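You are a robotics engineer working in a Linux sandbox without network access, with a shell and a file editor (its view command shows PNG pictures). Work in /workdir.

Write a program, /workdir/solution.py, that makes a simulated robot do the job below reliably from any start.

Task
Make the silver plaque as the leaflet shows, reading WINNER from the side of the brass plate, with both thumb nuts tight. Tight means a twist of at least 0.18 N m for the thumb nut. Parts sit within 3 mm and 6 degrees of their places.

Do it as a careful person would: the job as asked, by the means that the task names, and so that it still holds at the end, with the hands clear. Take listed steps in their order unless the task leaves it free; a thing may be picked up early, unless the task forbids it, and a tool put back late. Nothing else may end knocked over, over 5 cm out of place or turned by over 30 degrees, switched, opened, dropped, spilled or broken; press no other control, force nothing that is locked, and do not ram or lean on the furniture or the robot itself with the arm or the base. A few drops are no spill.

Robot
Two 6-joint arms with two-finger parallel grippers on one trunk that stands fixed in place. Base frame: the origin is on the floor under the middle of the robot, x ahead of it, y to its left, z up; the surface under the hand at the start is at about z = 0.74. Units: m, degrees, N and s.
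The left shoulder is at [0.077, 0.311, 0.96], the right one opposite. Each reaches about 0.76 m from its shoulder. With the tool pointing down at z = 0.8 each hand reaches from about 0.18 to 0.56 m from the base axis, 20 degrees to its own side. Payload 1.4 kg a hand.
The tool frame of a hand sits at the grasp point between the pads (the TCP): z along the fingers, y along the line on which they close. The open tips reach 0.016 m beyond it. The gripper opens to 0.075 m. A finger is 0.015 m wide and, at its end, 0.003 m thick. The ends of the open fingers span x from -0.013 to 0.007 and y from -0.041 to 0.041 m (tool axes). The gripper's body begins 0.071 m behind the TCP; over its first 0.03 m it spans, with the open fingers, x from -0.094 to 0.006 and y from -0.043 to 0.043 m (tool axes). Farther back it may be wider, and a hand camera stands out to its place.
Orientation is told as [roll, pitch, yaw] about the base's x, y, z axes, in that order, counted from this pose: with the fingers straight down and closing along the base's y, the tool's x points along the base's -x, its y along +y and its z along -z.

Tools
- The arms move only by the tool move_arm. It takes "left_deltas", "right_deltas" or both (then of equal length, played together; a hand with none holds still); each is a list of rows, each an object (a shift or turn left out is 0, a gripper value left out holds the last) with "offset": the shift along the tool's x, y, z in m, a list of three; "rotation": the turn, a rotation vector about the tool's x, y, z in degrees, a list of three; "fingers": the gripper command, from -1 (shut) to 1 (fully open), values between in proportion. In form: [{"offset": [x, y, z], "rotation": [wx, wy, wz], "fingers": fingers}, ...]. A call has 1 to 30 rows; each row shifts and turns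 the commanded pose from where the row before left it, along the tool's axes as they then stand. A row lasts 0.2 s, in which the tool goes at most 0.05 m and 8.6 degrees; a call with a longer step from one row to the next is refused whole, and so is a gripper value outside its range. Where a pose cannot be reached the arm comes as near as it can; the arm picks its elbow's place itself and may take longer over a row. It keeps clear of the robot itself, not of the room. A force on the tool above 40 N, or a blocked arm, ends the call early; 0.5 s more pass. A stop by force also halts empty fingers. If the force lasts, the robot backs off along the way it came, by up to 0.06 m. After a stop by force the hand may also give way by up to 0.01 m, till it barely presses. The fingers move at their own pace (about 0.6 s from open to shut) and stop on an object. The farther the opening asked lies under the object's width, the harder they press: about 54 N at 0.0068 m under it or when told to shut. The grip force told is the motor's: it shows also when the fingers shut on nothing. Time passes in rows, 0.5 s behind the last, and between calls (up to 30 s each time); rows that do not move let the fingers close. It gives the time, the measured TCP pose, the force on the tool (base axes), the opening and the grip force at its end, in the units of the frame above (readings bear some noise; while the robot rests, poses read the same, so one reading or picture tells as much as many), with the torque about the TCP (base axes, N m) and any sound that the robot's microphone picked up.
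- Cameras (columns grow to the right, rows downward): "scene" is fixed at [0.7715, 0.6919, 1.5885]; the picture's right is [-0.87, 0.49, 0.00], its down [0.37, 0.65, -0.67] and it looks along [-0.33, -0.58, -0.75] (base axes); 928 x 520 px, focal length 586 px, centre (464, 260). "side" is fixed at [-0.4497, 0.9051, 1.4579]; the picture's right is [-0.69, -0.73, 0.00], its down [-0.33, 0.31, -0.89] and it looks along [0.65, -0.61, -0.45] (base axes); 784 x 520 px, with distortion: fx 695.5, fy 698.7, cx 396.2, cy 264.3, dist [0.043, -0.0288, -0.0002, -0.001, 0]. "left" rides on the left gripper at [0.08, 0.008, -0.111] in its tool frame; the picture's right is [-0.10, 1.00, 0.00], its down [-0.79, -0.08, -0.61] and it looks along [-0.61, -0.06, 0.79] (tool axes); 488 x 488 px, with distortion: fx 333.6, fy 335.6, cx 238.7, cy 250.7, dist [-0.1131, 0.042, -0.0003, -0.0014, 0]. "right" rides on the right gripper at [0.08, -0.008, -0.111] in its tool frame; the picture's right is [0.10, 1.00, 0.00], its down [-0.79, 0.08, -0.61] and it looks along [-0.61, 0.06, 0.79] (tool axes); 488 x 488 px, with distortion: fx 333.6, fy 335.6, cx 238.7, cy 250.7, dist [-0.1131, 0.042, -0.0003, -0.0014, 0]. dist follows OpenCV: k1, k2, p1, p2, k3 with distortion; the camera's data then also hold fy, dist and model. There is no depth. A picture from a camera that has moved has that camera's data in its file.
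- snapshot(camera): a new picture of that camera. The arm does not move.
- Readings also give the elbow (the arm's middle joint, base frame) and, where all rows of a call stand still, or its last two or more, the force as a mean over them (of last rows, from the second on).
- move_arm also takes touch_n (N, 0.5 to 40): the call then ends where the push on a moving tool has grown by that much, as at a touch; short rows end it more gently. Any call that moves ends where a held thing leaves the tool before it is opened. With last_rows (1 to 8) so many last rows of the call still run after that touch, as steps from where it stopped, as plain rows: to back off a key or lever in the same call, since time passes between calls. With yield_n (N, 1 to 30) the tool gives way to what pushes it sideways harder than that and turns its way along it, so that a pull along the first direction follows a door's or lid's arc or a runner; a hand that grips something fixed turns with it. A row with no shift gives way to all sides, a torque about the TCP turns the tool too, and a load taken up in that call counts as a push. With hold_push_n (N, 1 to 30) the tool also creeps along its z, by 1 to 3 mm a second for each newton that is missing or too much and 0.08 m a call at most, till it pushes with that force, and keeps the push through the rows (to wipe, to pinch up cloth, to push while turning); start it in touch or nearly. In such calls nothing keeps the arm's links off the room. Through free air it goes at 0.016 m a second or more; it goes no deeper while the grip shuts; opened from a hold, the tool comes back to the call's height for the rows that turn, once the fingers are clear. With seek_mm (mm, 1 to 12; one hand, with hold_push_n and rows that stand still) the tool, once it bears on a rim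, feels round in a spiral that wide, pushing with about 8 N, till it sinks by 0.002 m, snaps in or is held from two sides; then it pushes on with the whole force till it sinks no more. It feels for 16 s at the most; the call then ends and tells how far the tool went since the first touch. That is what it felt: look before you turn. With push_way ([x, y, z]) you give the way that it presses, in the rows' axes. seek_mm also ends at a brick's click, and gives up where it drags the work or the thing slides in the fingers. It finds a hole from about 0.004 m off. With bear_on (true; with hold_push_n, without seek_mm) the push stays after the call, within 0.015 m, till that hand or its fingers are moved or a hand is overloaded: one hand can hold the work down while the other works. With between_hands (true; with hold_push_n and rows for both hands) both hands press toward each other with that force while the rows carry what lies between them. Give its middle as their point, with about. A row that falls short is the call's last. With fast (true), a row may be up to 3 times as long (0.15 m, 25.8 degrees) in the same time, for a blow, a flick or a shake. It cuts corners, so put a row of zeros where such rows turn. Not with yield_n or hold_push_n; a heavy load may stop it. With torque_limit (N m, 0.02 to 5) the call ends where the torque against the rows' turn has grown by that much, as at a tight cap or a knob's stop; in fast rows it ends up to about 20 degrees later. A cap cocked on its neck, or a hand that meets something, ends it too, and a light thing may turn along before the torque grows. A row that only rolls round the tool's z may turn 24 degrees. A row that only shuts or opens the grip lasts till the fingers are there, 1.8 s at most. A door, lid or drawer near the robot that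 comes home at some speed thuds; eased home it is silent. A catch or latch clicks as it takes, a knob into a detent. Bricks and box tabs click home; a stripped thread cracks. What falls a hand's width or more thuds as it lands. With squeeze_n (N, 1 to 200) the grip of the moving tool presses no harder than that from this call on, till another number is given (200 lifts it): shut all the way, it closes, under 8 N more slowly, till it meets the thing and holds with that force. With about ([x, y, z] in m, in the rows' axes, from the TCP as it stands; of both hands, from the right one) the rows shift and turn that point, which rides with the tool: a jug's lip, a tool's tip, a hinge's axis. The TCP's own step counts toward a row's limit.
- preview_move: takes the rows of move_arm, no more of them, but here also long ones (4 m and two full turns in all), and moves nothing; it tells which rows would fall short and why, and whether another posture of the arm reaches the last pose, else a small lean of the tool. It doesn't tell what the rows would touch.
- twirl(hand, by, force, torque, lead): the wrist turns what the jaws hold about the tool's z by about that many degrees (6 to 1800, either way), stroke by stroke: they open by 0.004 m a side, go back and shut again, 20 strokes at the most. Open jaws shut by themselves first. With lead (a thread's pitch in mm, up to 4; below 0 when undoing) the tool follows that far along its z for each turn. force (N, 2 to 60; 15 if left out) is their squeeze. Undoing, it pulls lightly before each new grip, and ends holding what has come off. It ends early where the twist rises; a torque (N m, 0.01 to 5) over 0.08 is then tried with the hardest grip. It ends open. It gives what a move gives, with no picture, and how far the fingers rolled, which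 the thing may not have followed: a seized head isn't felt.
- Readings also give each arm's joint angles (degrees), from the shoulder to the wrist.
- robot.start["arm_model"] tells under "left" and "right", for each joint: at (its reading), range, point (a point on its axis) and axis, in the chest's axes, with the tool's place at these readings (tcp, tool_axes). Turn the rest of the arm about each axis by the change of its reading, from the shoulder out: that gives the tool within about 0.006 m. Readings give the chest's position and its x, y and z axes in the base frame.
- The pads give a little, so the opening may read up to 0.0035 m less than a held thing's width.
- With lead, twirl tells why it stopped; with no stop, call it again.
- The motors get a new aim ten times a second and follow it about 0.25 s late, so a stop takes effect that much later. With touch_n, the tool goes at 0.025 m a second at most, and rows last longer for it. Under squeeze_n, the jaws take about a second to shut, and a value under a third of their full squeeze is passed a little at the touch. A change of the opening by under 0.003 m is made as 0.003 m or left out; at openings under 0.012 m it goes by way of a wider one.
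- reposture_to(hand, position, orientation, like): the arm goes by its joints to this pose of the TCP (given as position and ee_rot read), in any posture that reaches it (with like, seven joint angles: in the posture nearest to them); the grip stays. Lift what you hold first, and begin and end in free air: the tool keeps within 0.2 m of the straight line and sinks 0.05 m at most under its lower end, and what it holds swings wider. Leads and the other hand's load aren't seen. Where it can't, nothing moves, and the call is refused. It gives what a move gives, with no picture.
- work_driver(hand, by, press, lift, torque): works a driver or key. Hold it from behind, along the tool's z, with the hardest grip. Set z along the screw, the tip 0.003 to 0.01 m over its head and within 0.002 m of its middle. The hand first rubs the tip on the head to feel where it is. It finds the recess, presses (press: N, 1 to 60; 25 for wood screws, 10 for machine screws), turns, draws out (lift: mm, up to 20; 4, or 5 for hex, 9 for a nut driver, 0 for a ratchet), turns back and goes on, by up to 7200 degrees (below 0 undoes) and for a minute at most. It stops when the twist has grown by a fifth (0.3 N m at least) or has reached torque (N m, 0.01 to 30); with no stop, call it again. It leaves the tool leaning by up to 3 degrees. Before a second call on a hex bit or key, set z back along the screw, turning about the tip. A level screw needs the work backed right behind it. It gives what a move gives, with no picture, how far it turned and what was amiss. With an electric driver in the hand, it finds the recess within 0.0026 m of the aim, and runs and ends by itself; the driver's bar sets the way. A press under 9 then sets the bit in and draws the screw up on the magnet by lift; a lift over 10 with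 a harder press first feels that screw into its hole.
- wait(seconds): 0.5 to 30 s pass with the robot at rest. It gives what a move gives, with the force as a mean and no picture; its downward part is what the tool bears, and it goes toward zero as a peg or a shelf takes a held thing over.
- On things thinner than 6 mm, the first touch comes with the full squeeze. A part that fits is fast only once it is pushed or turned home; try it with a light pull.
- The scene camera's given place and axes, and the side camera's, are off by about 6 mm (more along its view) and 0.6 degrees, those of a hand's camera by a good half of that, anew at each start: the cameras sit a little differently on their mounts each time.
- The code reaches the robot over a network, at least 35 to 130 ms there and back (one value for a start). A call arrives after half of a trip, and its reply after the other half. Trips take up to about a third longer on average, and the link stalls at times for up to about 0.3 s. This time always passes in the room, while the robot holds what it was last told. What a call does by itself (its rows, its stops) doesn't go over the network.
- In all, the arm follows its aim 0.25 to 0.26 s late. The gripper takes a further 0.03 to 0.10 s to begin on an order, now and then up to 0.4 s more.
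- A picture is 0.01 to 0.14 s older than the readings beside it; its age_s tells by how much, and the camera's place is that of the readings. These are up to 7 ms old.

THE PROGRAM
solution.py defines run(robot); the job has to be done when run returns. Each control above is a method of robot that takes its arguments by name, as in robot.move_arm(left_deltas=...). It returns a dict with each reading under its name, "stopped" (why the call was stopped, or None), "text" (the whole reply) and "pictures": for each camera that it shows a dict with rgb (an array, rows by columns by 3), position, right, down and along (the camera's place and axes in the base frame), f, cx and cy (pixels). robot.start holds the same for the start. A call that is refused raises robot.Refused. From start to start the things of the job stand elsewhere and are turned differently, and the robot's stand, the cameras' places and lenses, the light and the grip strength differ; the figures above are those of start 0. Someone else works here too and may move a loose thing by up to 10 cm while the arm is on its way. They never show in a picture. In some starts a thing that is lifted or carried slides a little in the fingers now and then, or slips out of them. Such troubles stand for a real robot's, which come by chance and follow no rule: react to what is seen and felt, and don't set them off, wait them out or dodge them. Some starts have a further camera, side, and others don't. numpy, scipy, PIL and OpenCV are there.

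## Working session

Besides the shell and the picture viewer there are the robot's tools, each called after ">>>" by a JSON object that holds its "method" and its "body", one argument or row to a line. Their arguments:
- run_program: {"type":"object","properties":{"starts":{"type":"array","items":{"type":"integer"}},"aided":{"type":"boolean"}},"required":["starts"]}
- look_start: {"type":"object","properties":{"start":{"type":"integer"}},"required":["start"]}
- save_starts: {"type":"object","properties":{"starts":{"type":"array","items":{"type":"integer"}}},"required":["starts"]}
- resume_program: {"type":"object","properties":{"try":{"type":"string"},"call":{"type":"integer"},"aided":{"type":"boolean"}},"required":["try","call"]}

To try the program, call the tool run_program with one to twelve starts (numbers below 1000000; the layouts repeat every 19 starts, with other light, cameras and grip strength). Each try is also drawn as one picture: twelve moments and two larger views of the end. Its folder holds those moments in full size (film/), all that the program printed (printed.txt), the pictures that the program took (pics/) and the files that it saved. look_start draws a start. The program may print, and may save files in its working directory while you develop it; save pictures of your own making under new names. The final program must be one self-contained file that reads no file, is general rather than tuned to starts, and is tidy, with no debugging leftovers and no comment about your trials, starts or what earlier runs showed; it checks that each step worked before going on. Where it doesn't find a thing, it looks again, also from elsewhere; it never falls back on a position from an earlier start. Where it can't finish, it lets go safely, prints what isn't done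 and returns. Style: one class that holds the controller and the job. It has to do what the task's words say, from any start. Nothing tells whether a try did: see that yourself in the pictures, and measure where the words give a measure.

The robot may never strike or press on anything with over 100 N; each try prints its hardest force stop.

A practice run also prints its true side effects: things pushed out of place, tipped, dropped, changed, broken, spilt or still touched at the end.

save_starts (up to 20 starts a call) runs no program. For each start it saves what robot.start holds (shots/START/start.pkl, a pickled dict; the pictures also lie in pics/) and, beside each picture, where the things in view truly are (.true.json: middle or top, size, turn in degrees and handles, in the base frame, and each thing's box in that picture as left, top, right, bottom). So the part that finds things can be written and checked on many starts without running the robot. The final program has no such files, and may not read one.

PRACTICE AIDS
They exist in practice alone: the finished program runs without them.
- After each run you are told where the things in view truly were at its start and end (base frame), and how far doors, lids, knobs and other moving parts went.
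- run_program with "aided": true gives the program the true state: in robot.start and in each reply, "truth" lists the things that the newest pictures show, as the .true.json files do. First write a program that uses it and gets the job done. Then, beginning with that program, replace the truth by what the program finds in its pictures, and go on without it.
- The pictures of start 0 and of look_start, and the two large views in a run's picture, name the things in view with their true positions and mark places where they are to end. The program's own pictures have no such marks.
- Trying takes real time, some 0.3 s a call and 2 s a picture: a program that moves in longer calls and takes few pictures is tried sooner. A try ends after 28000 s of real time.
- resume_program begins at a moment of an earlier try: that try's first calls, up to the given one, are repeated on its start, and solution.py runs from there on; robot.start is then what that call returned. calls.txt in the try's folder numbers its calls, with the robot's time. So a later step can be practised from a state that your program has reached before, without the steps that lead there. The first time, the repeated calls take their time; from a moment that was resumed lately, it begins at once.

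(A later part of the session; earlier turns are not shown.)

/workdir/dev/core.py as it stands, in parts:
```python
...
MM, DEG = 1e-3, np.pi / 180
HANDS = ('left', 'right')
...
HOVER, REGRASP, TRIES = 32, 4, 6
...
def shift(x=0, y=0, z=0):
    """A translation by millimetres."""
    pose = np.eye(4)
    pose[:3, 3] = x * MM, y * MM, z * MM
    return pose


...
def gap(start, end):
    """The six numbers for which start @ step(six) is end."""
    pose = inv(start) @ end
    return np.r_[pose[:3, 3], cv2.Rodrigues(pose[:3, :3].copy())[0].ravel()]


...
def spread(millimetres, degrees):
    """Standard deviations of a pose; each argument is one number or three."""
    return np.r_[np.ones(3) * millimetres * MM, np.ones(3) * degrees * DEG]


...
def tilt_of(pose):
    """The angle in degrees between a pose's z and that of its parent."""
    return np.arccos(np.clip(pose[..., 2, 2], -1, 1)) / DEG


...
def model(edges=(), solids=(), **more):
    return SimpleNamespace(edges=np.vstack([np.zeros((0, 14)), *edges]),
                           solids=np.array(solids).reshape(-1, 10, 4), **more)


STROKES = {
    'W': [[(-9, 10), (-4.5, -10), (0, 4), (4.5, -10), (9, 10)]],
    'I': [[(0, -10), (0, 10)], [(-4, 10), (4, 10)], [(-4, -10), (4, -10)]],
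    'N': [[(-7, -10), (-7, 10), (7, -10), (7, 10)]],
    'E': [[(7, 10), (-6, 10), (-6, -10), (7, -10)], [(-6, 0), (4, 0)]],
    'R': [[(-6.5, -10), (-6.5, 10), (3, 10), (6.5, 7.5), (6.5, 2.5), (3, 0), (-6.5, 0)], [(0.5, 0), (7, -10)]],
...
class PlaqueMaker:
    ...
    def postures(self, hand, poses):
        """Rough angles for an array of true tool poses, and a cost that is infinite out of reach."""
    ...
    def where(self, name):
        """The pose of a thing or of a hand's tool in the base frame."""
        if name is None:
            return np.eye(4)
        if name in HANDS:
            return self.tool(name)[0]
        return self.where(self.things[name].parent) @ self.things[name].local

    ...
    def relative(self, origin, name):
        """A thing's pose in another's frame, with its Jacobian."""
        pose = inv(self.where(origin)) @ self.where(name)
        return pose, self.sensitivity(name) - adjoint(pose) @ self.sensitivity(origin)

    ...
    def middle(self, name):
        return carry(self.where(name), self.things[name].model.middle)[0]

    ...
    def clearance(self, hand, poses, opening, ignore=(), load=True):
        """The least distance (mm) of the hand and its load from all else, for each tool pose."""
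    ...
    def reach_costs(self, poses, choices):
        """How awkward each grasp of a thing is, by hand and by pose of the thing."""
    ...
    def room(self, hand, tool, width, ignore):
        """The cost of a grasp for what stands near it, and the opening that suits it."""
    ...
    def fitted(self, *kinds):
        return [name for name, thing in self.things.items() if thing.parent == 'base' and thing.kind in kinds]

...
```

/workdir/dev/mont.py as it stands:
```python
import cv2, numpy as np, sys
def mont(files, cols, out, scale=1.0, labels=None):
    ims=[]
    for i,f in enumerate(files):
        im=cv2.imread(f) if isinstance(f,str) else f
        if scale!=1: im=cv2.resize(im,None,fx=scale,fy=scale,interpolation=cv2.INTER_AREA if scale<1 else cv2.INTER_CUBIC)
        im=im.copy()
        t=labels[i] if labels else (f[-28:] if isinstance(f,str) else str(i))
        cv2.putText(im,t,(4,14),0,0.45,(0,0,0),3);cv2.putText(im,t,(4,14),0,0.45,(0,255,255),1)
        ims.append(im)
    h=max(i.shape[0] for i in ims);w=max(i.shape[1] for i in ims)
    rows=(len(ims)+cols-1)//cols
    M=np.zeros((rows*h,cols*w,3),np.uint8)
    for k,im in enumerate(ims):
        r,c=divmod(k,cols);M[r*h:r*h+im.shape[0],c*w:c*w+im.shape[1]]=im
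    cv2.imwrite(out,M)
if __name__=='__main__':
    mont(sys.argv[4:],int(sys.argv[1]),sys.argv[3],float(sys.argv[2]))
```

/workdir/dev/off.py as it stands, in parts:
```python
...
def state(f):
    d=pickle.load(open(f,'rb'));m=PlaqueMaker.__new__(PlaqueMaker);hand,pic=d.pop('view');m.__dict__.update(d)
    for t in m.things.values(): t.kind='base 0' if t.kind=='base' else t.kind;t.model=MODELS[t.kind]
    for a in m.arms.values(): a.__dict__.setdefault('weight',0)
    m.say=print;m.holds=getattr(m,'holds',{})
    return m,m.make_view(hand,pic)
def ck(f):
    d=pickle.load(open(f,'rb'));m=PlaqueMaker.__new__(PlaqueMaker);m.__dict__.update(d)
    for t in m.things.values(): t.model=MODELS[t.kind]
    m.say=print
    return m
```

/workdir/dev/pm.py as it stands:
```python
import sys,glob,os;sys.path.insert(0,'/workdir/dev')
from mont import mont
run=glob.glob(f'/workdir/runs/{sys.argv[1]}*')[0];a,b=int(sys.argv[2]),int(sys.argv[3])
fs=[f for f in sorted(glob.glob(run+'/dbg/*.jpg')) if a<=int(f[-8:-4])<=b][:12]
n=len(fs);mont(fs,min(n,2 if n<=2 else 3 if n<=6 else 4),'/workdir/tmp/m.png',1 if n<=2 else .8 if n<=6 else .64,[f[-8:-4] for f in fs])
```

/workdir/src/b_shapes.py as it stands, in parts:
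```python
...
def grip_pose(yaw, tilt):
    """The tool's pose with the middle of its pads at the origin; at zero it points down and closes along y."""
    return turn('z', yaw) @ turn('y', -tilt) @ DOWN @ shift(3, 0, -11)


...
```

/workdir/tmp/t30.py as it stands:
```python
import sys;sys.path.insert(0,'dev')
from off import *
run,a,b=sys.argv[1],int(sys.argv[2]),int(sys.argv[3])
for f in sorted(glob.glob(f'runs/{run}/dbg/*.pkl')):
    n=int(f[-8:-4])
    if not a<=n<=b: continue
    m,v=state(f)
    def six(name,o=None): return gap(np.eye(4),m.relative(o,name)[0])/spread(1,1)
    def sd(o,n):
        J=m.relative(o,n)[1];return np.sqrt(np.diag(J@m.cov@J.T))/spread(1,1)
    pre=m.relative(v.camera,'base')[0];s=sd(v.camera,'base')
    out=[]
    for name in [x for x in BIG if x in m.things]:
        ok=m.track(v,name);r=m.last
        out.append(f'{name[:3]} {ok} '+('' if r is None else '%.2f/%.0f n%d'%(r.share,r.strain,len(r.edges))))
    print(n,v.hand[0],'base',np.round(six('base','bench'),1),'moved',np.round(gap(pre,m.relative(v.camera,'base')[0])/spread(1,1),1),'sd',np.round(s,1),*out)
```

View /workdir/tmp/m.png

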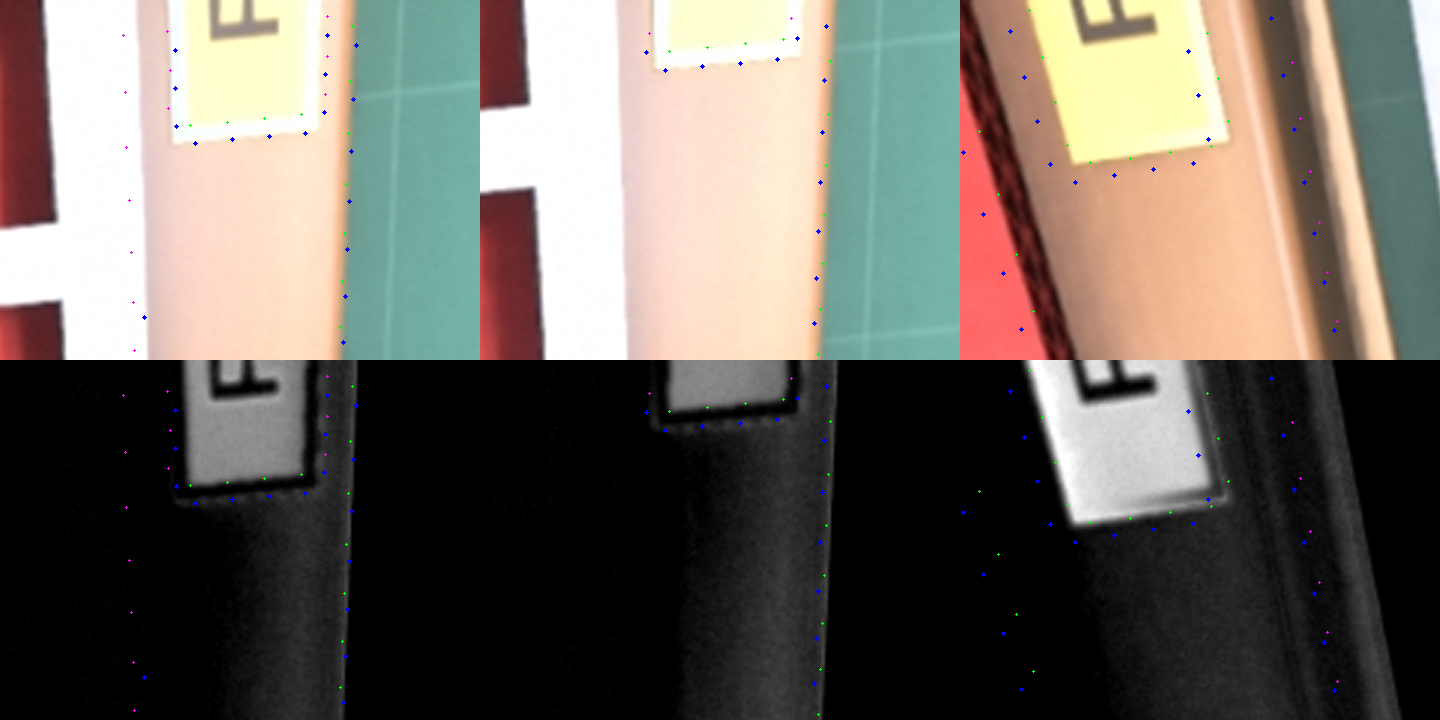

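```bash
cd /workdir; cut -c1-170 runs/023_start106/say.txt | head -60; timeout 200 python tmp/t30.py 023_start106 70 125 | cut -c1-200
```

```text
[17 t=39 r=34] CHECKPOINT finding the work
[31 t=66 r=58] ['N 1', 'W 2', 'L 3', 'R 4', 'nut 5', 'E 6', 'I 7', 'T 8', 'N 9', 'star 10', 'nut 11', 'star 12']
[31 t=66 r=58] CHECKPOINT finding the small parts
[50 t=91 r=87] moved backing [-0.  -0.5 -0.7  0.2 -0.  -0.4]
[50 t=91 r=87] CHECKPOINT moving the backing aside
[69 t=117 r=119] moved base [-0.2 -4.  -0.2  0.   0.1  0.2]
[69 t=117 r=119] CHECKPOINT lifting the base onto the rest
[85 t=140 r=141] holes [ 3.6 -0.5 41.   3.6  0.3 37.5]
[87 t=143 r=146]    land l 14 miss [ 0.2 -2.3 -0.5] trim [0. 0.]
[87 t=143 r=146]    land r 14 miss [-0.  -1.3  1.2] trim [0. 0.]
[89 t=143 r=147] holes [ 3.5  1.9 19.3  3.5 -0.3 22.9]
[92 t=148 r=153]    land l 14 miss [ 2.  1. 10.] trim [-0.2  1.6]
[92 t=148 r=153]    land r 14 miss [2.9 0.8 7.3] trim [0.  0.9]
[95 t=153 r=162] holes [-2.1  3.7 30.7 -2.1  3.3 27.5]
[97 t=156 r=166]    land l 14 miss [-0.7  0.1 10. ] trim [-1.6  0.9]
[97 t=156 r=166]    land r 14 miss [-2.   0.8  6.8] trim [-2.   0.3]
[100 t=161 r=175] holes [-0.   4.6 30.6 -0.1  6.5 27.5]
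[102 t=165 r=179]    land l 14 miss [ 0.4 -0.2 10.2] trim [-1.1  0.8]
[102 t=165 r=179]    land r 14 miss [-0.3  0.8  7.1] trim [-0.6 -0.2]
[105 t=170 r=188] holes [-0.5  6.  31.1 -0.5  4.7 27.7]
[107 t=173 r=193]    land l 14 miss [-1.1  0.4 10.2] trim [-1.4  1. ]
[107 t=173 r=193]    land r 14 miss [-1.3  0.5  7.5] trim [-0.4 -0.7]
[110 t=178 r=202] holes [-1.1  6.1 31.2 -1.1  5.2 27.7]
[112 t=182 r=206]    land l 14 miss [ 0.6  0.3 10.4] trim [-0.6  0.7]
[112 t=182 r=206]    land r 14 miss [0.6 0.9 7. ] trim [ 0.5 -1.1]
[115 t=187 r=215] holes [ 1.4  6.2 31.3  1.4  5.6 27.9]
[117 t=190 r=219]    land l 14 miss [ 1.8  0.1 10.5] trim [-1.   0.5]
[117 t=190 r=219]    land r 14 miss [0.2 2.1 7.2] trim [ 0.1 -1.7]
[120 t=195 r=227] holes [ 0.5  6.5 31.4  0.5  5.8 28.2]
[122 t=199 r=231]    land l 14 miss [-0.1 -0.2 10.3] trim [-2.3  0.4]
[122 t=199 r=231]    land r 14 miss [-1.5 -1.   7.3] trim [-0.  -3.2]
[125 t=204 r=242] holes [ 3.   2.1 22.3  3.   3.4 27.5]
[128 t=208 r=248]    land l 14 miss [ 0.5 -1.7 10.1] trim [-2.2  0.5]
[128 t=208 r=248]    land r 14 miss [ 0.8 -2.5  6.3] trim [ 1.  -2.5]
[131 t=213 r=260] holes [ 3.1  0.7 19.1  3.1  1.7 20.3]
[134 t=218 r=266]    land l 14 miss [1.2 1.3 9.6] trim [-2.5  1.8]
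[134 t=218 r=266]    land r 14 miss [0.5 0.9 6.9] trim [ 0.5 -0.7]
[137 t=223 r=276] holes [-3.7  4.7 28.8 -3.7  3.3 27.3]
[139 t=226 r=281]    land l 14 miss [-2.4  0.9  7.6] trim [-3.4  0.8]
[139 t=226 r=281]    land r 14 miss [-1.2  1.   6.2] trim [ 0.1 -1.3]
[142 t=231 r=291] holes [ 0.5  1.2 19.7  0.5  0.6 18.5]
[149 t=238 r=300] seated [ 0.2 -0.5 -0.1  0.2 -0.6 -0.6]
[149 t=238 r=300] CHECKPOINT fitting the backing strip
[155 t=257 r=311] relocate window 8 2
[161 t=276 r=321] relocate window 8 2
[167 t=293 r=331] relocate window 8 2
[173 t=313 r=342] relocate window 8 2
[179 t=332 r=352] relocate window 8 2
[185 t=349 r=362] relocate window 8 2
[186 t=354 r=364] END
73 l base [-0.2 59.  33.7  0.   0.   0.2] moved [-0.1 -0.2 -0.6 -0.  -0.   0. ] sd [0.7 0.7 0.8 0.2 0.2 0.1] bac True 1.00/1 n83 win None  bas True 0.97/5 n33
74 r base [-0.2 59.  33.8 -0.   0.   0.1] moved [-0.  -0.3 -0.8 -0.3  0.1 -0.1] sd [0.7 0.7 0.8 0.2 0.2 0.1] bac True 0.97/1 n107 win None  bas True 0.87/8 n47
84 l base [-0.2 58.7 34.  -0.1  0.1  0.2] moved [-0.3 -0.5  0.9 -0.1  0.2  0.1] sd [0.7 0.8 0.7 0.2 0.1 0.2] bac True 1.00/1 n65 win False 1.00/41 n87 bas True 1.00/10 n26
85 r base [-0.  58.6 34.  -0.1  0.1  0.2] moved [ 0.5 -0.5  0.5 -0.1 -0.   0. ] sd [0.7 0.7 0.7 0.2 0.1 0.1] bac True 0.94/3 n83 win True 1.00/1 n136 bas False 0.86/41 n44
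88 l base [-3.3 57.2 33.  -0.2 -0.7  0.2] moved [ 0.1 -0.6  0.8 -0.   0.2  0.4] sd [0.6 0.7 0.8 0.5 0.2 0.2] bac True 0.94/2 n66 win True 1.00/0 n73 bas True 0.78/24 n18
89 r base [-4.7 57.5 32.7 -0.6 -0.7  0.3] moved [-1.9  0.3 -0.4 -0.3  0.1 -0. ] sd [0.6 0.6 0.6 0.4 0.1 0.1] bac True 0.95/5 n82 win True 1.00/1 n100 bas True 0.90/23 n50
94 l base [-4.5 57.7 32.6 -0.7 -0.8  0.4] moved [ 0.4 -0.1 -0.1 -0.2 -0.   0.1] sd [0.6 0.6 0.5 0.3 0.1 0.1] bac True 1.00/1 n65 win True 1.00/1 n76 bas True 0.84/2 n31
95 r base [-4.3 57.5 32.3 -1.2 -0.7  0.2] moved [ 0.2 -0.6  0.  -0.5  0.1  0.1] sd [0.5 0.5 0.4 0.3 0.1 0.1] bac True 0.94/7 n84 win True 1.00/4 n111 bas True 0.94/12 n48
99 l base [-4.4 58.  32.2 -1.4 -0.7  0.4] moved [-0.8  0.8 -0.2 -0.2  0.   0.2] sd [0.5 0.5 0.4 0.3 0.1 0.1] bac True 1.00/0 n67 win True 1.00/10 n77 bas True 0.87/7 n30
100 r base [-4.9 57.6 32.1 -1.4 -0.8  0.2] moved [-0.8 -0.5 -0.2 -0.  -0.1 -0.1] sd [0.5 0.4 0.4 0.2 0.1 0.1] bac True 0.95/1 n83 win True 1.00/3 n104 bas True 0.93/14 n67
104 l base [-4.9 57.6 32.1 -1.5 -0.8  0.3] moved [ 0.6 -0.3  0.4 -0.1 -0.1  0.1] sd [0.5 0.5 0.4 0.2 0.1 0.1] bac True 1.00/0 n68 win True 1.00/7 n78 bas True 0.91/1 n33
105 r base [-5.  57.4 32.  -1.6 -0.8  0.3] moved [-0.4 -0.9 -0.5 -0.1 -0.1  0.1] sd [0.5 0.4 0.4 0.2 0.1 0.1] bac True 0.95/11 n80 win True 1.00/4 n103 bas True 0.88/10 n69
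109 l base [-5.  57.8 31.9 -1.6 -0.8  0.4] moved [ 0.1  0.6 -0.1 -0.  -0.   0.1] sd [0.5 0.5 0.4 0.2 0.1 0.1] bac True 1.00/0 n67 win True 0.99/2 n78 bas True 0.94/2 n33
110 r base [-4.9 57.6 31.9 -1.7 -0.8  0.3] moved [ 0.3  0.3  0.2 -0.1  0.1 -0.1] sd [0.5 0.3 0.4 0.2 0.1 0.1] bac True 0.94/6 n82 win True 1.00/1 n104 bas True 0.91/8 n67
114 l base [-5.  57.8 31.9 -1.8 -0.8  0.3] moved [-0.4  0.2  0.1 -0.1 -0.  -0. ] sd [0.5 0.5 0.4 0.2 0.1 0.1] bac True 1.00/0 n69 win True 0.99/4 n78 bas True 0.94/1 n36
115 r base [-5.3 57.7 31.9 -1.8 -0.8  0.2] moved [-1.1 -0.3  0.1 -0.   0.  -0. ] sd [0.5 0.3 0.3 0.2 0.1 0.1] bac True 0.95/9 n80 win True 1.00/5 n100 bas True 0.97/6 n67
119 l base [-5.2 57.6 31.8 -1.8 -0.8  0.3] moved [ 0.7 -0.7  0.2 -0.1 -0.   0. ] sd [0.5 0.6 0.5 0.2 0.1 0.1] bac True 1.00/1 n67 win True 1.00/7 n81 bas True 0.92/0 n39
120 r base [-5.1 57.6 31.8 -1.9 -0.7  0.2] moved [ 0.8  0.3 -0.2 -0.1 -0.  -0.1] sd [0.5 0.4 0.4 0.2 0.1 0.1] bac True 0.96/5 n80 win True 1.00/3 n99 bas True 0.94/5 n67
124 l base [-5.  57.6 31.8 -1.7 -0.7 -0.2] moved [-0.2  0.4 -0.4  0.2  0.  -0.5] sd [0.6 0.6 0.6 0.2 0.1 0.1] bac True 0.97/1 n70 win True 1.00/8 n77 bas True 0.57/18 n51
125 r base [-5.5 57.9 31.9 -1.5 -0.7 -0. ] moved [-1.2 -0.1  0.5  0.2  0.1  0.1] sd [0.5 0.4 0.4 0.2 0.1 0.1] bac True 0.96/8 n81 win True 1.00/10 n98 bas True 0.80/32 n45
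```

```bash
cd /workdir; grep -n "CHECKPOINT fitting [EN]" runs/023_start104/say.txt | tail -1; awk '/CHECKPOINT fitting E/{p=1} p' runs/023_start104/say.txt | grep -v "   land\|twist" | cut -c1-170 | head -70
```

```text
168:[575 t=975 r=1310] CHECKPOINT fitting E in window 6
[575 t=975 r=1310] CHECKPOINT fitting E in window 6
[575 t=975 r=1310] fetch R 6 [643.2 378.7 759.9] tilt 0 ('left', False, 10.1, np.float64(43.0))
[579 t=984 r=1314] RECOVER R 6 None None
[579 t=984 r=1314] search R [643.2 378.7 759.9]
[581 t=989 r=1317] fetch R 13 [643.9 380.7 759.7] tilt 1 ('left', False, 10.1, np.float64(43.0))
[596 t=1012 r=1337] fetch R 13 [479.1 353.2 759.1] tilt 0 ('left', True, 4.6, np.float64(47.0))
[609 t=1039 r=1362] tile [ 1.  -0.9  4.5  0.2 -0.7 -0. ]
[613 t=1043 r=1372] tile in True [ 0.7 -0.3 -0.6  1.2 -0.6  0.3]
[613 t=1043 r=1372] CHECKPOINT fitting R in window 7
[613 t=1043 r=1372] fetch star 10 [ 560.  -244.4  759.2] tilt 0 ('right', False, 7.3, np.float64(47.0))
[622 t=1065 r=1389] unseen in hand star 10
[627 t=1071 r=1394] RECOVER star 10 None None
[627 t=1071 r=1394] fetch star 12 [ 735.8 -336.   756.5] tilt 28 ('right', False, 8.0, np.int64(42))
[636 t=1092 r=1411] unseen in hand star 12
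[641 t=1098 r=1417] RECOVER star 12 None None
[641 t=1098 r=1417] search star [395.3 298.5 778.2]
[645 t=1109 r=1424] fetch star 14 [394.9 301.  783. ] tilt 0 ('left', True, 1.1, np.float64(47.0))
[657 t=1131 r=1446] tile [-0.8  0.7  1.4  0.   1.2 -0.1]
[661 t=1135 r=1453] tile in True [-0.1  0.3  0.  -1.1  1.1  0.3]
[661 t=1135 r=1453] CHECKPOINT fitting star in window 1
[661 t=1135 r=1453] search star [442.1 -79.2 759.1]
[663 t=1138 r=1456] search star [592.  -74.  759.1]
[665 t=1141 r=1458] search star [ 448.3 -259.1  759.1]
[668 t=1150 r=1463] search star [ 598.2 -253.9  759.1]
[670 t=1152 r=1465] search star [435.2 120.7 759. ]
[673 t=1162 r=1471] search star [585.1 125.9 759. ]
[675 t=1164 r=1474] search star [ 453.2 -399.   759.2]
[678 t=1172 r=1478] search star [751.9 -68.5 759. ]
[680 t=1178 r=1483] search star [ 603.1 -393.8  759.2]
[682 t=1182 r=1487] search star [ 758.1 -248.3  759.1]
[684 t=1185 r=1490] search star [745.  131.4 759. ]
[687 t=1195 r=1496] search star [429.  300.6 758.9]
[689 t=1199 r=1499] fetch star 15 [398.4 298.  760.6] tilt 0 ('left', True, 5.1, np.float64(47.0))
[702 t=1226 r=1525] tile [ 1.5 -0.6  2.9  0.1 -1.5  0.1]
[706 t=1229 r=1532] tile in True [ 0.6 -0.4 -0.6  0.8 -0.4  0.2]
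[706 t=1229 r=1532] CHECKPOINT fitting star in window 8
[706 t=1229 r=1532] search N [442.1 -79.1 759.1]
[708 t=1233 r=1535] search N [435.2 120.8 759. ]
[710 t=1236 r=1537] search N [592.  -73.9 759. ]
[713 t=1246 r=1543] search N [585.1 125.9 759. ]
[716 t=1256 r=1548] search N [ 448.3 -259.   759.1]
[719 t=1264 r=1553] search N [ 598.2 -253.8  759.1]
[721 t=1266 r=1556] search N [429.  300.7 758.9]
[724 t=1274 r=1560] search N [751.9 -68.4 759. ]
[727 t=1282 r=1565] search N [745.  131.5 759. ]
[730 t=1293 r=1571] search N [578.9 305.8 758.9]
[732 t=1296 r=1573] search N [ 758.1 -248.3  759.1]
[735 t=1306 r=1578] search N [ 453.1 -398.9  759.2]
[737 t=1309 r=1582] search N [738.8 311.3 758.9]
[740 t=1316 r=1586] search N [ 603.  -393.7  759.2]
[743 t=1324 r=1592] search N [424.2 440.6 758.9]
[746 t=1331 r=1596] search N [574.1 445.8 758.9]
[748 t=1333 r=1598] search N [ 762.9 -388.2  759.1]
[751 t=1341 r=1603] search N [734.  451.3 758.9]
[754 t=1350 r=1610] search N [442.1 -79.1 759.1]
[757 t=1360 r=1616] search N [435.2 120.8 759. ]
[760 t=1371 r=1623] search N [592.  -73.9 759. ]
[763 t=1380 r=1629] search N [585.1 126.  759. ]
[766 t=1390 r=1635] search N [ 448.3 -259.   759.1]
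[769 t=1399 r=1641] search N [ 598.2 -253.8  759.1]
[771 t=1401 r=1643] search N [751.9 -68.4 759. ]
[773 t=1405 r=1646] search N [429.  300.7 758.9]
[776 t=1413 r=1651] search N [745.  131.5 759. ]
[778 t=1416 r=1654] search N [578.9 305.8 758.9]
[780 t=1418 r=1656] search N [ 758.1 -248.3  759.1]
[783 t=1426 r=1661] search N [ 453.1 -398.9  759.2]
[785 t=1429 r=1664] search N [ 603.  -393.7  759.2]
[787 t=1432 r=1667] search N [738.8 311.4 758.9]
[790 t=1441 r=1673] search N [424.1 440.6 758.9]
[792 t=1444 r=1675] search N [574.  445.8 758.9]
```

```bash
cd /workdir; cat > tmp/t32.py <<'E'
import sys;sys.path.insert(0,'dev')
from off import *
prev={}
for f in sorted(glob.glob('runs/023_start104/dbg/*.pkl')):
    n=int(f[-8:-4])
    if not 490<=n<=710: continue
    m,v=state(f)
    for name in m.fitted('nut',*STROKES):
        g=gap(np.eye(4),m.things[name].local)/spread(1,1)
        if name not in prev or np.abs(g-prev[name])[:3].max()>1.5: print(n,v.hand[0],name,g);prev[name]=g
E
timeout 200 python tmp/t32.py; python dev/pm.py 023_start104 616 645
```

```text
493 l nut 5 [-167.08   -0.55   16.69    0.69    1.26 -119.99]
493 l nut 11 [168.69  -1.    16.18   0.76   0.94 -60.  ]
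506 l W 3 [-86.66  -0.73   8.11  -0.27  -0.97   0.04]
523 r I 7 [ -53.88   -0.64    9.38   -0.96   -0.01 -179.79]
541 r N 9 [ -18.97   -0.57    6.95   -1.13    0.2  -179.76]
554 l I 7 [ -52.33   -0.45    8.09   -0.07    0.99 -179.93]
554 l N 9 [ -17.4    -0.42    8.01    0.29    0.3  -179.64]
558 l N 2 [  18.52   -0.82    8.69    1.69    0.19 -179.9 ]
575 l E 1 [53.39 -0.75 11.77  0.32  0.04 -0.39]
579 l E 1 [52.5  0.   8.   0.   0.   0. ]
613 l R 13 [88.49 -0.85 12.49  0.22 -0.7  -0.03]
617 r R 13 [87.5  0.   8.   0.   0.   0. ]
661 l N 2 [ -17.15   -0.34    7.94    1.61    1.18 -179.59]
661 l star 14 [-121.69   -0.74    9.45   -1.95    0.06  179.93]
706 l star 15 [123.99  -0.64  10.85   0.09  -1.53   0.08]
708 l star 15 [122.5   0.    8.    0.    0.    0. ]
```

View /workdir/tmp/m.png

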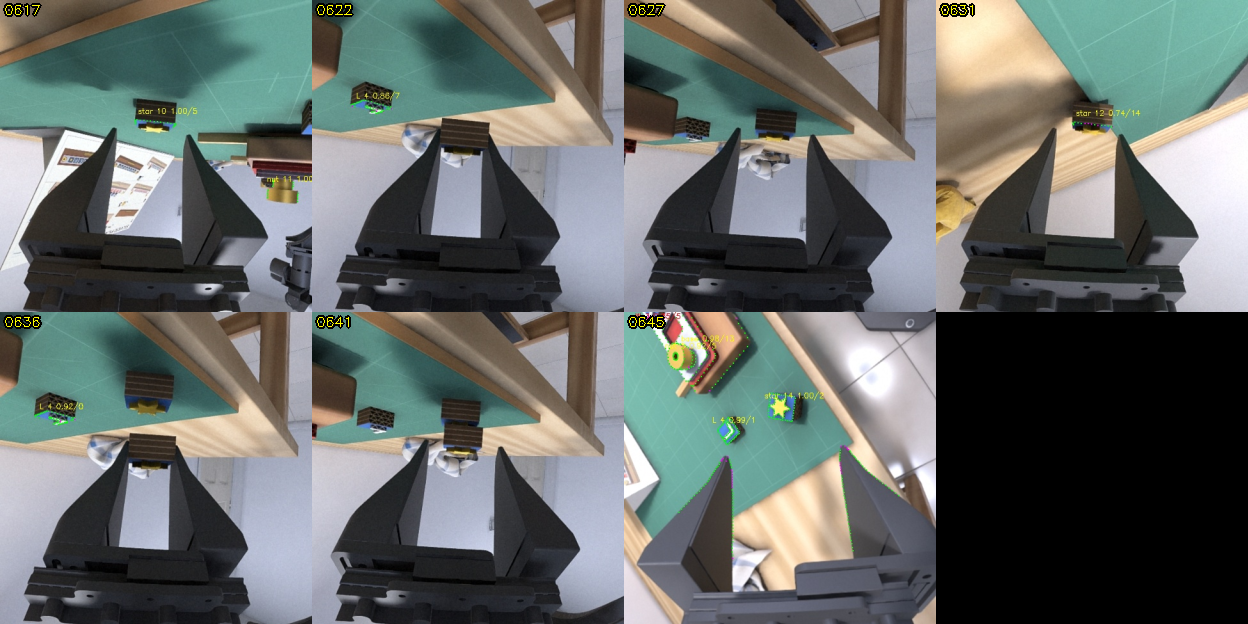

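```bash
cd /workdir; grep -v "   land\|twist\|stroke" runs/023_start103/say.txt | awk '/CHECKPOINT fitting W/{p=1} p' | cut -c1-150 | head -50; echo; grep -v "   land\|twist\|stroke" runs/023_start105/say.txt | awk '/bringing the base/{p=1} p' | cut -c1-150 | head -40; ls runs/023_start103/ck* runs/023_start105/ck* | tr '\n' ' '
```

```text
[427 t=787 r=1017] CHECKPOINT fitting W in window 2
[427 t=787 r=1017] fetch I 6 [ 442.8 -291.5  759.4] tilt 0 ('right', False, 7.8, np.float64(43.0))
[431 t=798 r=1023] RECOVER I 6 None None
[431 t=798 r=1023] search I [ 442.8 -291.5  759.4]
[433 t=803 r=1026] fetch I 13 [ 443.  -291.3  759.4] tilt 1 ('right', False, 7.9, np.float64(43.0))
[436 t=810 r=1031] RECOVER I 13 None None
[436 t=810 r=1031] search I [ 443.  -291.3  759.4]
[438 t=814 r=1035] fetch I 14 [ 443.1 -291.2  759.3] tilt 1 ('right', False, 7.9, np.float64(43.0))
[449 t=836 r=1054] unseen in hand I 14
[454 t=842 r=1060] RECOVER I 14 None None
[454 t=842 r=1060] search I [452.6 250.7 761.5]
[458 t=856 r=1070] fetch I 15 [454.1 253.3 759.3] tilt 0 ('left', True, 1.9, np.float64(47.0))
[472 t=882 r=1097] tile [-1.5 -0.7 -0.7 -0.2  1.3  0.2]
[476 t=886 r=1106] tile in True [-0.8 -0.4 -0.4  0.8  0.9  0.2]
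[476 t=886 r=1106] CHECKPOINT fitting I in window 3
[476 t=886 r=1106] fetch N 8 [ 530.7 -219.2  759.6] tilt 0 ('right', True, 5.1, np.int64(42))
[491 t=916 r=1139] tile [-1.3 -0.9  3.   0.1  0.6 -0.1]
[495 t=920 r=1143] tile in True [-1.1  0.5 -0.2  0.6  0.2 -0.1]
[495 t=920 r=1143] CHECKPOINT fitting N in window 4
[495 t=920 r=1143] fetch N 1 [516.1 345.4 759.2] tilt 0 ('left', True, 4.8, np.float64(47.0))
[508 t=947 r=1165] tile [-1.2  0.8  1.   0.1  0.8 -0.5]
[512 t=951 r=1172] tile in True [-0.9  0.5 -0.4 -0.4  0.9 -0.3]
[512 t=951 r=1172] CHECKPOINT fitting N in window 5
[512 t=951 r=1172] fetch E 5 [770.1 262.9 760.3] tilt 1 None
[512 t=951 r=1172] RECOVER E 5 None None
[512 t=951 r=1172] search E [770.1 262.9 760.3]
[514 t=955 r=1175] fetch E 16 [770.4 263.7 760. ] tilt 1 None
[514 t=955 r=1175] RECOVER E 16 None None
[514 t=955 r=1175] search E [770.4 263.7 760. ]
[516 t=958 r=1177] fetch E 17 [770.1 262.7 759.7] tilt 1 None
[516 t=958 r=1177] RECOVER E 17 None None
[516 t=958 r=1177] search E [770.1 262.7 759.7]
[518 t=961 r=1180] fetch E 18 [770.1 263.2 759.6] tilt 1 None
[518 t=961 r=1180] RECOVER E 18 None None
[518 t=961 r=1180] search E [770.1 263.2 759.6]
[520 t=964 r=1182] fetch E 19 [770.4 262.7 759.7] tilt 1 None
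[520 t=964 r=1182] RECOVER E 19 None None
[520 t=964 r=1182] search E [770.4 262.7 759.7]
[522 t=966 r=1184] fetch E 20 [770.2 262.5 759.7] tilt 1 None
[522 t=966 r=1184] RECOVER E 20 None None
[546 t=1000 r=1222] moved base [ 0.4  0.   0.2 -0.4 -0.1 -0.4]
[562 t=1024 r=1257] MEASURE left cw 0.11@0.5 0.09@0.7 0.31@0.9 0.19@1.6 0.27@2.3 0.22@3.2 0.25@3.9 0.23@5.1 0.17@5.8 26.9
[581 t=1049 r=1293] MEASURE right ccw 0.09@-1.7 0.16@-1.6 0.02@-3.0 0.00@-3.2 -0.04@-3.8 -0.06@-4.0 -0.14@-4.6 -0.22@-5.1 -0.25@-5.3 25.3
[605 t=1085 r=1348] moved base [-4.  -2.   0.4  0.7  0.  -1. ]
[606 t=1090 r=1350] END

[136 t=197 r=219] CHECKPOINT bringing the base forward
[136 t=197 r=219] fetch nut 6 [626.  395.4 762.9] tilt 1 ('left', False, 4.8, np.float64(44.0))
[150 t=223 r=239] fetch nut 6 [467.6 481.  763.2] tilt 0 ('left', True, -0.0, np.float64(44.0))
[164 t=246 r=268] nut [ 1.2  1.1 12.2]
[167 t=249 r=274] nut [-0.3  0.7  7.5]
[228 t=416 r=544] STOPPED stopped in row 13 (left hand): the torque grew by the amount asked; the commanded pose is now the measured one
[243 t=435 r=568] CHECKPOINT tightening the left nut
[243 t=435 r=568] search nut [400.7  51.4 759. ]
[245 t=439 r=572] search nut [ 407.  -128.5  759. ]
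[247 t=442 r=575] fetch nut 12 [ 435.7 -250.4  748.3] tilt 180 None
[247 t=442 r=575] RECOVER nut 12 None None
[247 t=442 r=575] search nut [ 435.7 -250.4  748.3]
[250 t=452 r=583] fetch nut 13 [ 435.4 -250.7  748.6] tilt 180 None
[250 t=452 r=583] RECOVER nut 13 None None
[250 t=452 r=583] search nut [ 435.4 -250.7  748.6]
[252 t=454 r=586] fetch nut 14 [ 435.5 -250.4  748.7] tilt 180 None
[252 t=454 r=586] RECOVER nut 14 None None
[252 t=454 r=586] search nut [ 435.5 -250.4  748.7]
[254 t=456 r=589] fetch nut 15 [ 435.6 -250.4  748.7] tilt 180 None
[254 t=456 r=589] RECOVER nut 15 None None
[254 t=456 r=589] search nut [ 435.6 -250.4  748.7]
[256 t=459 r=593] fetch nut 16 [ 435.3 -249.7  748. ] tilt 180 ('left', False, 20.2, np.float64(44.0))
[268 t=487 r=618] unseen in hand nut 16
[273 t=492 r=625] fetch nut 16 [ 381.9 -179.2  763.4] tilt 93 ('right', False, 10.8, np.float64(44.0))
[290 t=524 r=654] fetch nut 16 [ 359.8 -172.1  763.6] tilt 89 ('left', False, 5.3, np.float64(44.0))
[309 t=564 r=692] fetch nut 16 [348.9 481.2 762.8] tilt 4 ('left', True, 0.0, np.float64(44.0))
[323 t=594 r=726] nut [ 0.5 -0.3  7.4]
[397 t=774 r=1000] STOPPED stopped in row 11 (right hand): the torque grew by the amount asked; the commanded pose is now the measured one
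[410 t=789 r=1018] STOPPED stopped in row 3 (right hand): the torque grew by the amount asked; the commanded pose is now the measured one
[425 t=802 r=1037] STOPPED stopped in row 2 (right hand): the torque grew by the amount asked; the commanded pose is now the measured one
[439 t=813 r=1056] STOPPED stopped in row 3 (right hand): the torque grew by the amount asked; the commanded pose is now the measured one
[453 t=825 r=1075] STOPPED stopped in row 3 (right hand): the torque grew by the amount asked; the commanded pose is now the measured one
[467 t=837 r=1093] STOPPED stopped in row 4 (right hand): the torque grew by the amount asked; the commanded pose is now the measured one
[481 t=849 r=1114] STOPPED stopped in row 4 (right hand): the torque grew by the amount asked; the commanded pose is now the measured one
[497 t=863 r=1134] STOPPED stopped in row 3 (right hand): the torque grew by the amount asked; the commanded pose is now the measured one
[514 t=877 r=1153] STOPPED stopped in row 4 (right hand): the torque grew by the amount asked; the commanded pose is now the measured one
[531 t=891 r=1174] STOPPED stopped in row 4 (right hand): the torque grew by the amount asked; the commanded pose is now the measured one
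[551 t=908 r=1201] STOPPED stopped in row 4 (right hand): the torque grew by the amount asked; the commanded pose is now the measured one
[570 t=924 r=1231] STOPPED stopped in row 4 (right hand): the torque grew by the amount asked; the commanded pose is now the measured one
[586 t=938 r=1254] CHECKPOINT tightening the right nut
runs/023_start103/ck_132.pkl runs/023_start103/ck_149.pkl runs/023_start103/ck_17.pkl runs/023_start103/ck_281.pkl runs/023_start103/ck_31.pkl runs/023_start103/ck_397.pkl runs/023_start103/ck_427.pkl runs/023_start103/ck_476.pkl runs/023_start103/ck_49.pkl runs/023_start103/ck_495.pkl runs/023_start103/ck_512.pkl runs/023_start103/ck_66.pkl runs/023_start103/ck_98.pkl runs/023_start105/ck_117.pkl runs/023_start105/ck_136.pkl runs/023_start105/ck_17.pkl runs/023_start105/ck_243.pkl runs/023_start105/ck_31.pkl runs/023_start105/ck_51.pkl runs/023_start105/ck_586.pkl runs/023_start105/ck_603.pkl runs/023_start105/ck_641.pkl runs/023_start105/ck_657.pkl runs/023_start105/ck_676.pkl runs/023_start105/ck_68.pkl runs/023_start105/ck_758.pkl runs/023_start105/ck_776.pkl runs/023_start105/ck_811.pkl runs/023_start105/ck_829.pkl runs/023_start105/ck_834.pkl runs/023_start105/ck_856.pkl runs/023_start105/ck_859.pkl runs/023_start105/ck_91.pkl 
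```

```bash
cd /workdir; awk -F'[][ ]' '$2>=392 && $2<=445' runs/023_start105/say.txt | cut -c1-140; echo ...; awk -F'[][ ]' '$2>=566 && $2<=586' runs/023_start105/say.txt | cut -c1-140; grep MEASURE runs/023_start10*/say.txt | cut -c1-190
```

```text
[395 t=772 r=989] stroke 28 29 [ 0.5  0.7  3.2  1.5  2.6 25.5] True nut [168.2  -0.3  16.6] base [ -4.5 -14.1  -2.5]
[397 t=774 r=1000] STOPPED stopped in row 11 (right hand): the torque grew by the amount asked; the commanded pose is now the measured one
[401 t=782 r=1003] stroke 9 29 [-0.1  0.4 -2.3  1.9  2.4 26.9] True nut [168.2  -0.3  16.3] base [ -4.6 -14.3  -2.6]
[404 t=785 r=1007]    twist 0.05 wind -0.4 turned 1.3 [-3.3, -5.0, 1.0] 26.2 53.1
[405 t=786 r=1008]    twist 0.02 wind -0.6 turned 2.3 [-2.9, -2.9, 1.9] 25.9 52.8
[406 t=786 r=1009]    twist -0.03 wind -0.3 turned 3.8 [-0.7, -2.7, 0.3] 25.5 52.7
[407 t=787 r=1011]    twist -0.04 wind -0.2 turned 5.1 [-0.4, -2.2, 0.5] 25.5 53.1
[408 t=788 r=1012]    twist 0.06 wind -0.5 turned 6.0 [-2.6, -4.0, 0.2] 25.5 53.2
[410 t=789 r=1018] STOPPED stopped in row 3 (right hand): the torque grew by the amount asked; the commanded pose is now the measured one
[414 t=793 r=1022] stroke 1 29 [-0.2 -0.1  2.3  1.1  2.7 25.5] True nut [168.2  -0.4  16.1] base [ -4.6 -14.3  -2.7]
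[419 t=798 r=1026]    twist 0.07 wind -0.6 turned 0.9 [-2.5, -0.9, 1.0] 26.2 52.8
[420 t=798 r=1028]    twist 0.02 wind -0.6 turned 2.1 [-2.0, -2.9, 2.2] 25.9 52.9
[421 t=799 r=1029]    twist -0.05 wind 0.0 turned 4.0 [-3.3, -3.3, 0.8] 25.9 53.3
[422 t=800 r=1031]    twist -0.08 wind 0.2 turned 5.5 [-2.2, -4.3, 1.4] 25.5 53.3
[423 t=801 r=1032]    twist -0.04 wind -0.3 turned 6.2 [-2.1, -0.4, 0.4] 25.5 52.6
[425 t=802 r=1037] STOPPED stopped in row 2 (right hand): the torque grew by the amount asked; the commanded pose is now the measured one
[429 t=806 r=1040] stroke 1 29 [-0.1  0.   1.1 -0.4  1.3 25.5] True nut [168.2  -0.4  16.1] base [ -5.4 -14.2  -2.6]
[433 t=809 r=1045]    twist 0.06 wind -0.9 turned 0.9 [-0.8, -0.5, 0.1] 26.2 53.4
[434 t=810 r=1047]    twist 0.07 wind -0.8 turned 2.0 [-1.4, -1.9, 0.3] 26.2 53.0
[435 t=810 r=1049]    twist 0.04 wind -0.9 turned 3.2 [-0.8, -0.5, 0.1] 26.2 52.9
[436 t=811 r=1050]    twist -0.04 wind -0.1 turned 5.2 [-4.8, -6.1, 1.2] 25.9 53.0
[437 t=812 r=1052]    twist -0.10 wind 0.1 turned 6.7 [-2.7, -3.2, 0.1] 25.5 52.8
[439 t=813 r=1056] STOPPED stopped in row 3 (right hand): the torque grew by the amount asked; the commanded pose is now the measured one
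[443 t=817 r=1060] stroke 2 29 [-0.2  0.3  0.7  0.9  3.1 25.5] True nut [168.2  -0.5  16. ] base [ -5.7 -14.5  -2.7]
...
[566 t=921 r=1223]    twist 0.18 wind -0.7 turned 9.2 [2.0, 1.2, 0.8] 26.2 53.0
[567 t=922 r=1224]    twist 0.10 wind -1.0 turned 10.0 [-2.7, -2.3, -0.4] 26.2 53.2
[568 t=922 r=1226]    twist 0.08 wind -0.6 turned 11.9 [-0.8, -0.1, 0.2] 26.2 53.0
[570 t=924 r=1231] STOPPED stopped in row 4 (right hand): the torque grew by the amount asked; the commanded pose is now the measured one
[574 t=928 r=1235] stroke 3 29 [-0.1  0.1 -1.   1.6  2.6 25.5] True nut [168.1  -0.5  16. ] base [ -8.3 -11.1  -4.8]
[577 t=930 r=1239]    twist 0.25 wind -1.5 turned 0.0 [-0.4, -2.8, 0.7] 27.3 53.1
[578 t=931 r=1241]    twist 0.33 wind -2.2 turned 0.5 [-2.9, -1.9, 1.8] 27.3 53.4
[579 t=932 r=1242]    twist 0.37 wind -2.3 turned 1.6 [-3.4, -4.8, 0.8] 26.9 52.4
[580 t=933 r=1244]    twist 0.34 wind -2.0 turned 3.1 [-5.4, -4.6, 1.5] 26.9 53.2
[581 t=933 r=1246]    twist 0.26 wind -1.8 turned 4.6 [-2.7, -2.9, 0.7] 26.9 52.8
[582 t=934 r=1248]    twist 0.21 wind -1.5 turned 6.0 [-2.2, -3.7, 0.2] 26.9 52.7
[583 t=935 r=1249]    twist 0.23 wind -1.6 turned 7.1 [-4.6, -5.0, 0.5] 26.9 53.2
[586 t=938 r=1254] CHECKPOINT tightening the right nut
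[586 t=938 r=1254] fetch W 1 [386.  400.8 759.3] tilt 0 ('left', True, 1.0, np.float64(47.0))
runs/023_start102/say.txt:[669 t=1188 r=1477] MEASURE left cw -0.14@1.8 -0.15@1.7 -0.07@2.7 0.01@2.8 0.08@3.3 0.16@3.7 0.16@4.1 0.25@4.5 0.31@4.9 25.2
runs/023_start102/say.txt:[689 t=1213 r=1511] MEASURE right ccw 0.11@-1.6 0.19@-1.8 0.10@-2.8 0.01@-3.6 -0.02@-3.9 -0.07@-4.3 -0.10@-4.8 -0.31@-5.1 -0.24@-5.4 25.2
runs/023_start103/say.txt:[562 t=1024 r=1257] MEASURE left cw 0.11@0.5 0.09@0.7 0.31@0.9 0.19@1.6 0.27@2.3 0.22@3.2 0.25@3.9 0.23@5.1 0.17@5.8 26.9
runs/023_start103/say.txt:[581 t=1049 r=1293] MEASURE right ccw 0.09@-1.7 0.16@-1.6 0.02@-3.0 0.00@-3.2 -0.04@-3.8 -0.06@-4.0 -0.14@-4.6 -0.22@-5.1 -0.25@-5.3 25.3
runs/023_start104/say.txt:[1014 t=1930 r=2057] MEASURE left cw -0.04@1.3 -0.02@1.9 -0.07@3.3 -0.10@3.6 -0.04@4.6 -0.03@4.7 0.05@5.2 0.10@5.6 0.23@6.1 25.3
runs/023_start104/say.txt:[1033 t=1953 r=2083] MEASURE right ccw -0.12@-0.2 -0.19@-0.3 -0.28@-0.5 -0.38@-0.9 -0.36@-1.9 -0.33@-2.4 -0.26@-3.1 -0.31@-4.4 -0.31@-5.2 27.0
runs/023_start105/say.txt:[894 t=1492 r=1892] MEASURE left cw 0.15@0.1 0.14@0.3 0.34@0.5 0.28@1.1 0.27@1.7 0.30@2.1 0.38@2.9 0.43@3.6 0.38@4.2 26.9
runs/023_start105/say.txt:[915 t=1518 r=1920] MEASURE right ccw -0.17@-0.1 -0.25@-0.2 -0.36@-0.4 -0.42@-0.7 -0.47@-1.2 -0.48@-2.0 -0.43@-2.6 -0.43@-3.4 -0.45@-4.2 25.5
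runs/023_start107/say.txt:[590 t=1080 r=1373] MEASURE left cw 0.16@0.1 0.22@0.2 0.30@0.3 0.39@0.6 0.45@1.0 0.45@1.4 0.49@1.9 0.48@3.3 0.41@4.3 26.8
runs/023_start107/say.txt:[610 t=1104 r=1403] MEASURE right ccw -0.10@-0.2 -0.17@-0.5 -0.35@-0.7 -0.31@-1.3 -0.33@-2.0 -0.29@-2.9 -0.25@-3.6 -0.25@-4.7 -0.19@-5.3 27.0
```

```bash
cd /workdir; cat > tmp/t33.py <<'E'
import sys;sys.path.insert(0,'dev')
from off import *
m=ck('runs/023_start103/ck_512.pkl');name='E 5'
print(m.middle(name),gap(np.eye(4),m.relative('bench',name)[0])/spread(1,1),gap(np.eye(4),m.where('bench'))/spread(1,1))
g=m.things[name].model.grasps
c=m.reach_costs(m.where(name)[None],g)[0,0]
for k in np.flatnonzero(np.isfinite(c)):
    tool=m.where(name)@g.poses[k]
    print(k,'tilt %.0f'%(180-tilt_of(tool)),c[k],m.postures('left',np.array([shift(z=HOVER)@tool,tool@shift(z=-HOVER)]))[1],m.room('left',tool,g.widths[k],[name]),m.clearance('left',[tool],42,[name]))
for yaw in (-60,-45,-30,-15,0,15,30,45,60):
  row=[]
  for t in (30,40,50,55,60,65):
    tool=shift(*(m.middle(name)/MM+[0,0,3]))@grip_pose(yaw,t)
    row.append('%4.1f/%3.0f'%(m.postures('left',tool[None])[1][0],m.clearance('left',[tool],42,[name])[0]))
  print(yaw,*row)
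print({h:m.errors[m.arms[h].slots][:6]/DEG for h in HANDS}, m.arms['left'].limits/DEG)
E
timeout 200 python tmp/t33.py; grep -h twist runs/02[13]_*/say.txt | awk '{print int($NF)}' | sort | uniq -c | tr '\n' ' '
```

```text
[0.77 0.26 0.76] [-250.72  241.91    1.5     0.67    1.12 -152.9 ] [529.75  10.72 748.89  -0.01   0.01 -89.67]
-60  inf/  7  inf/  7  inf/  4  inf/ -8  inf/-21  inf/-21
-45  inf/  7  inf/  7  inf/ -3  inf/-10  inf/-21  inf/-21
-30  inf/  7  inf/  7  inf/ -3  inf/-10  inf/-21  1.0/-21
-15  inf/  7  inf/  7  inf/ -3  1.4/-10  0.6/-21  0.4/-21
0  inf/  7  inf/  7  inf/ -3  1.1/-10  0.5/-21  0.3/-21
15  inf/  7  inf/  7  inf/ -3  inf/-10  0.9/-21  0.5/-21
30  inf/  7  inf/  7  inf/ -3  inf/-10  inf/-21  1.6/-21
45  inf/  7  inf/  7  inf/ -3  inf/-10  inf/-21  inf/-21
60  inf/  7  inf/  7  inf/ -3  inf/-10  inf/-21  inf/-21
{'left': array([-0.59,  0.81, -0.39, -1.11, -1.33, -0.76]), 'right': array([ 1.1 ,  0.25, -0.33,  1.29,  2.83,  0.06])} [[-148.  173.]
 [ -88.  118.]
 [   2.  175.]
 [ -88.   88.]
 [   2.  178.]
 [-118.  118.]]
     13 50      25 51      47 52      48 53       1 54       7 57      13 58      33 59      32 60 
```

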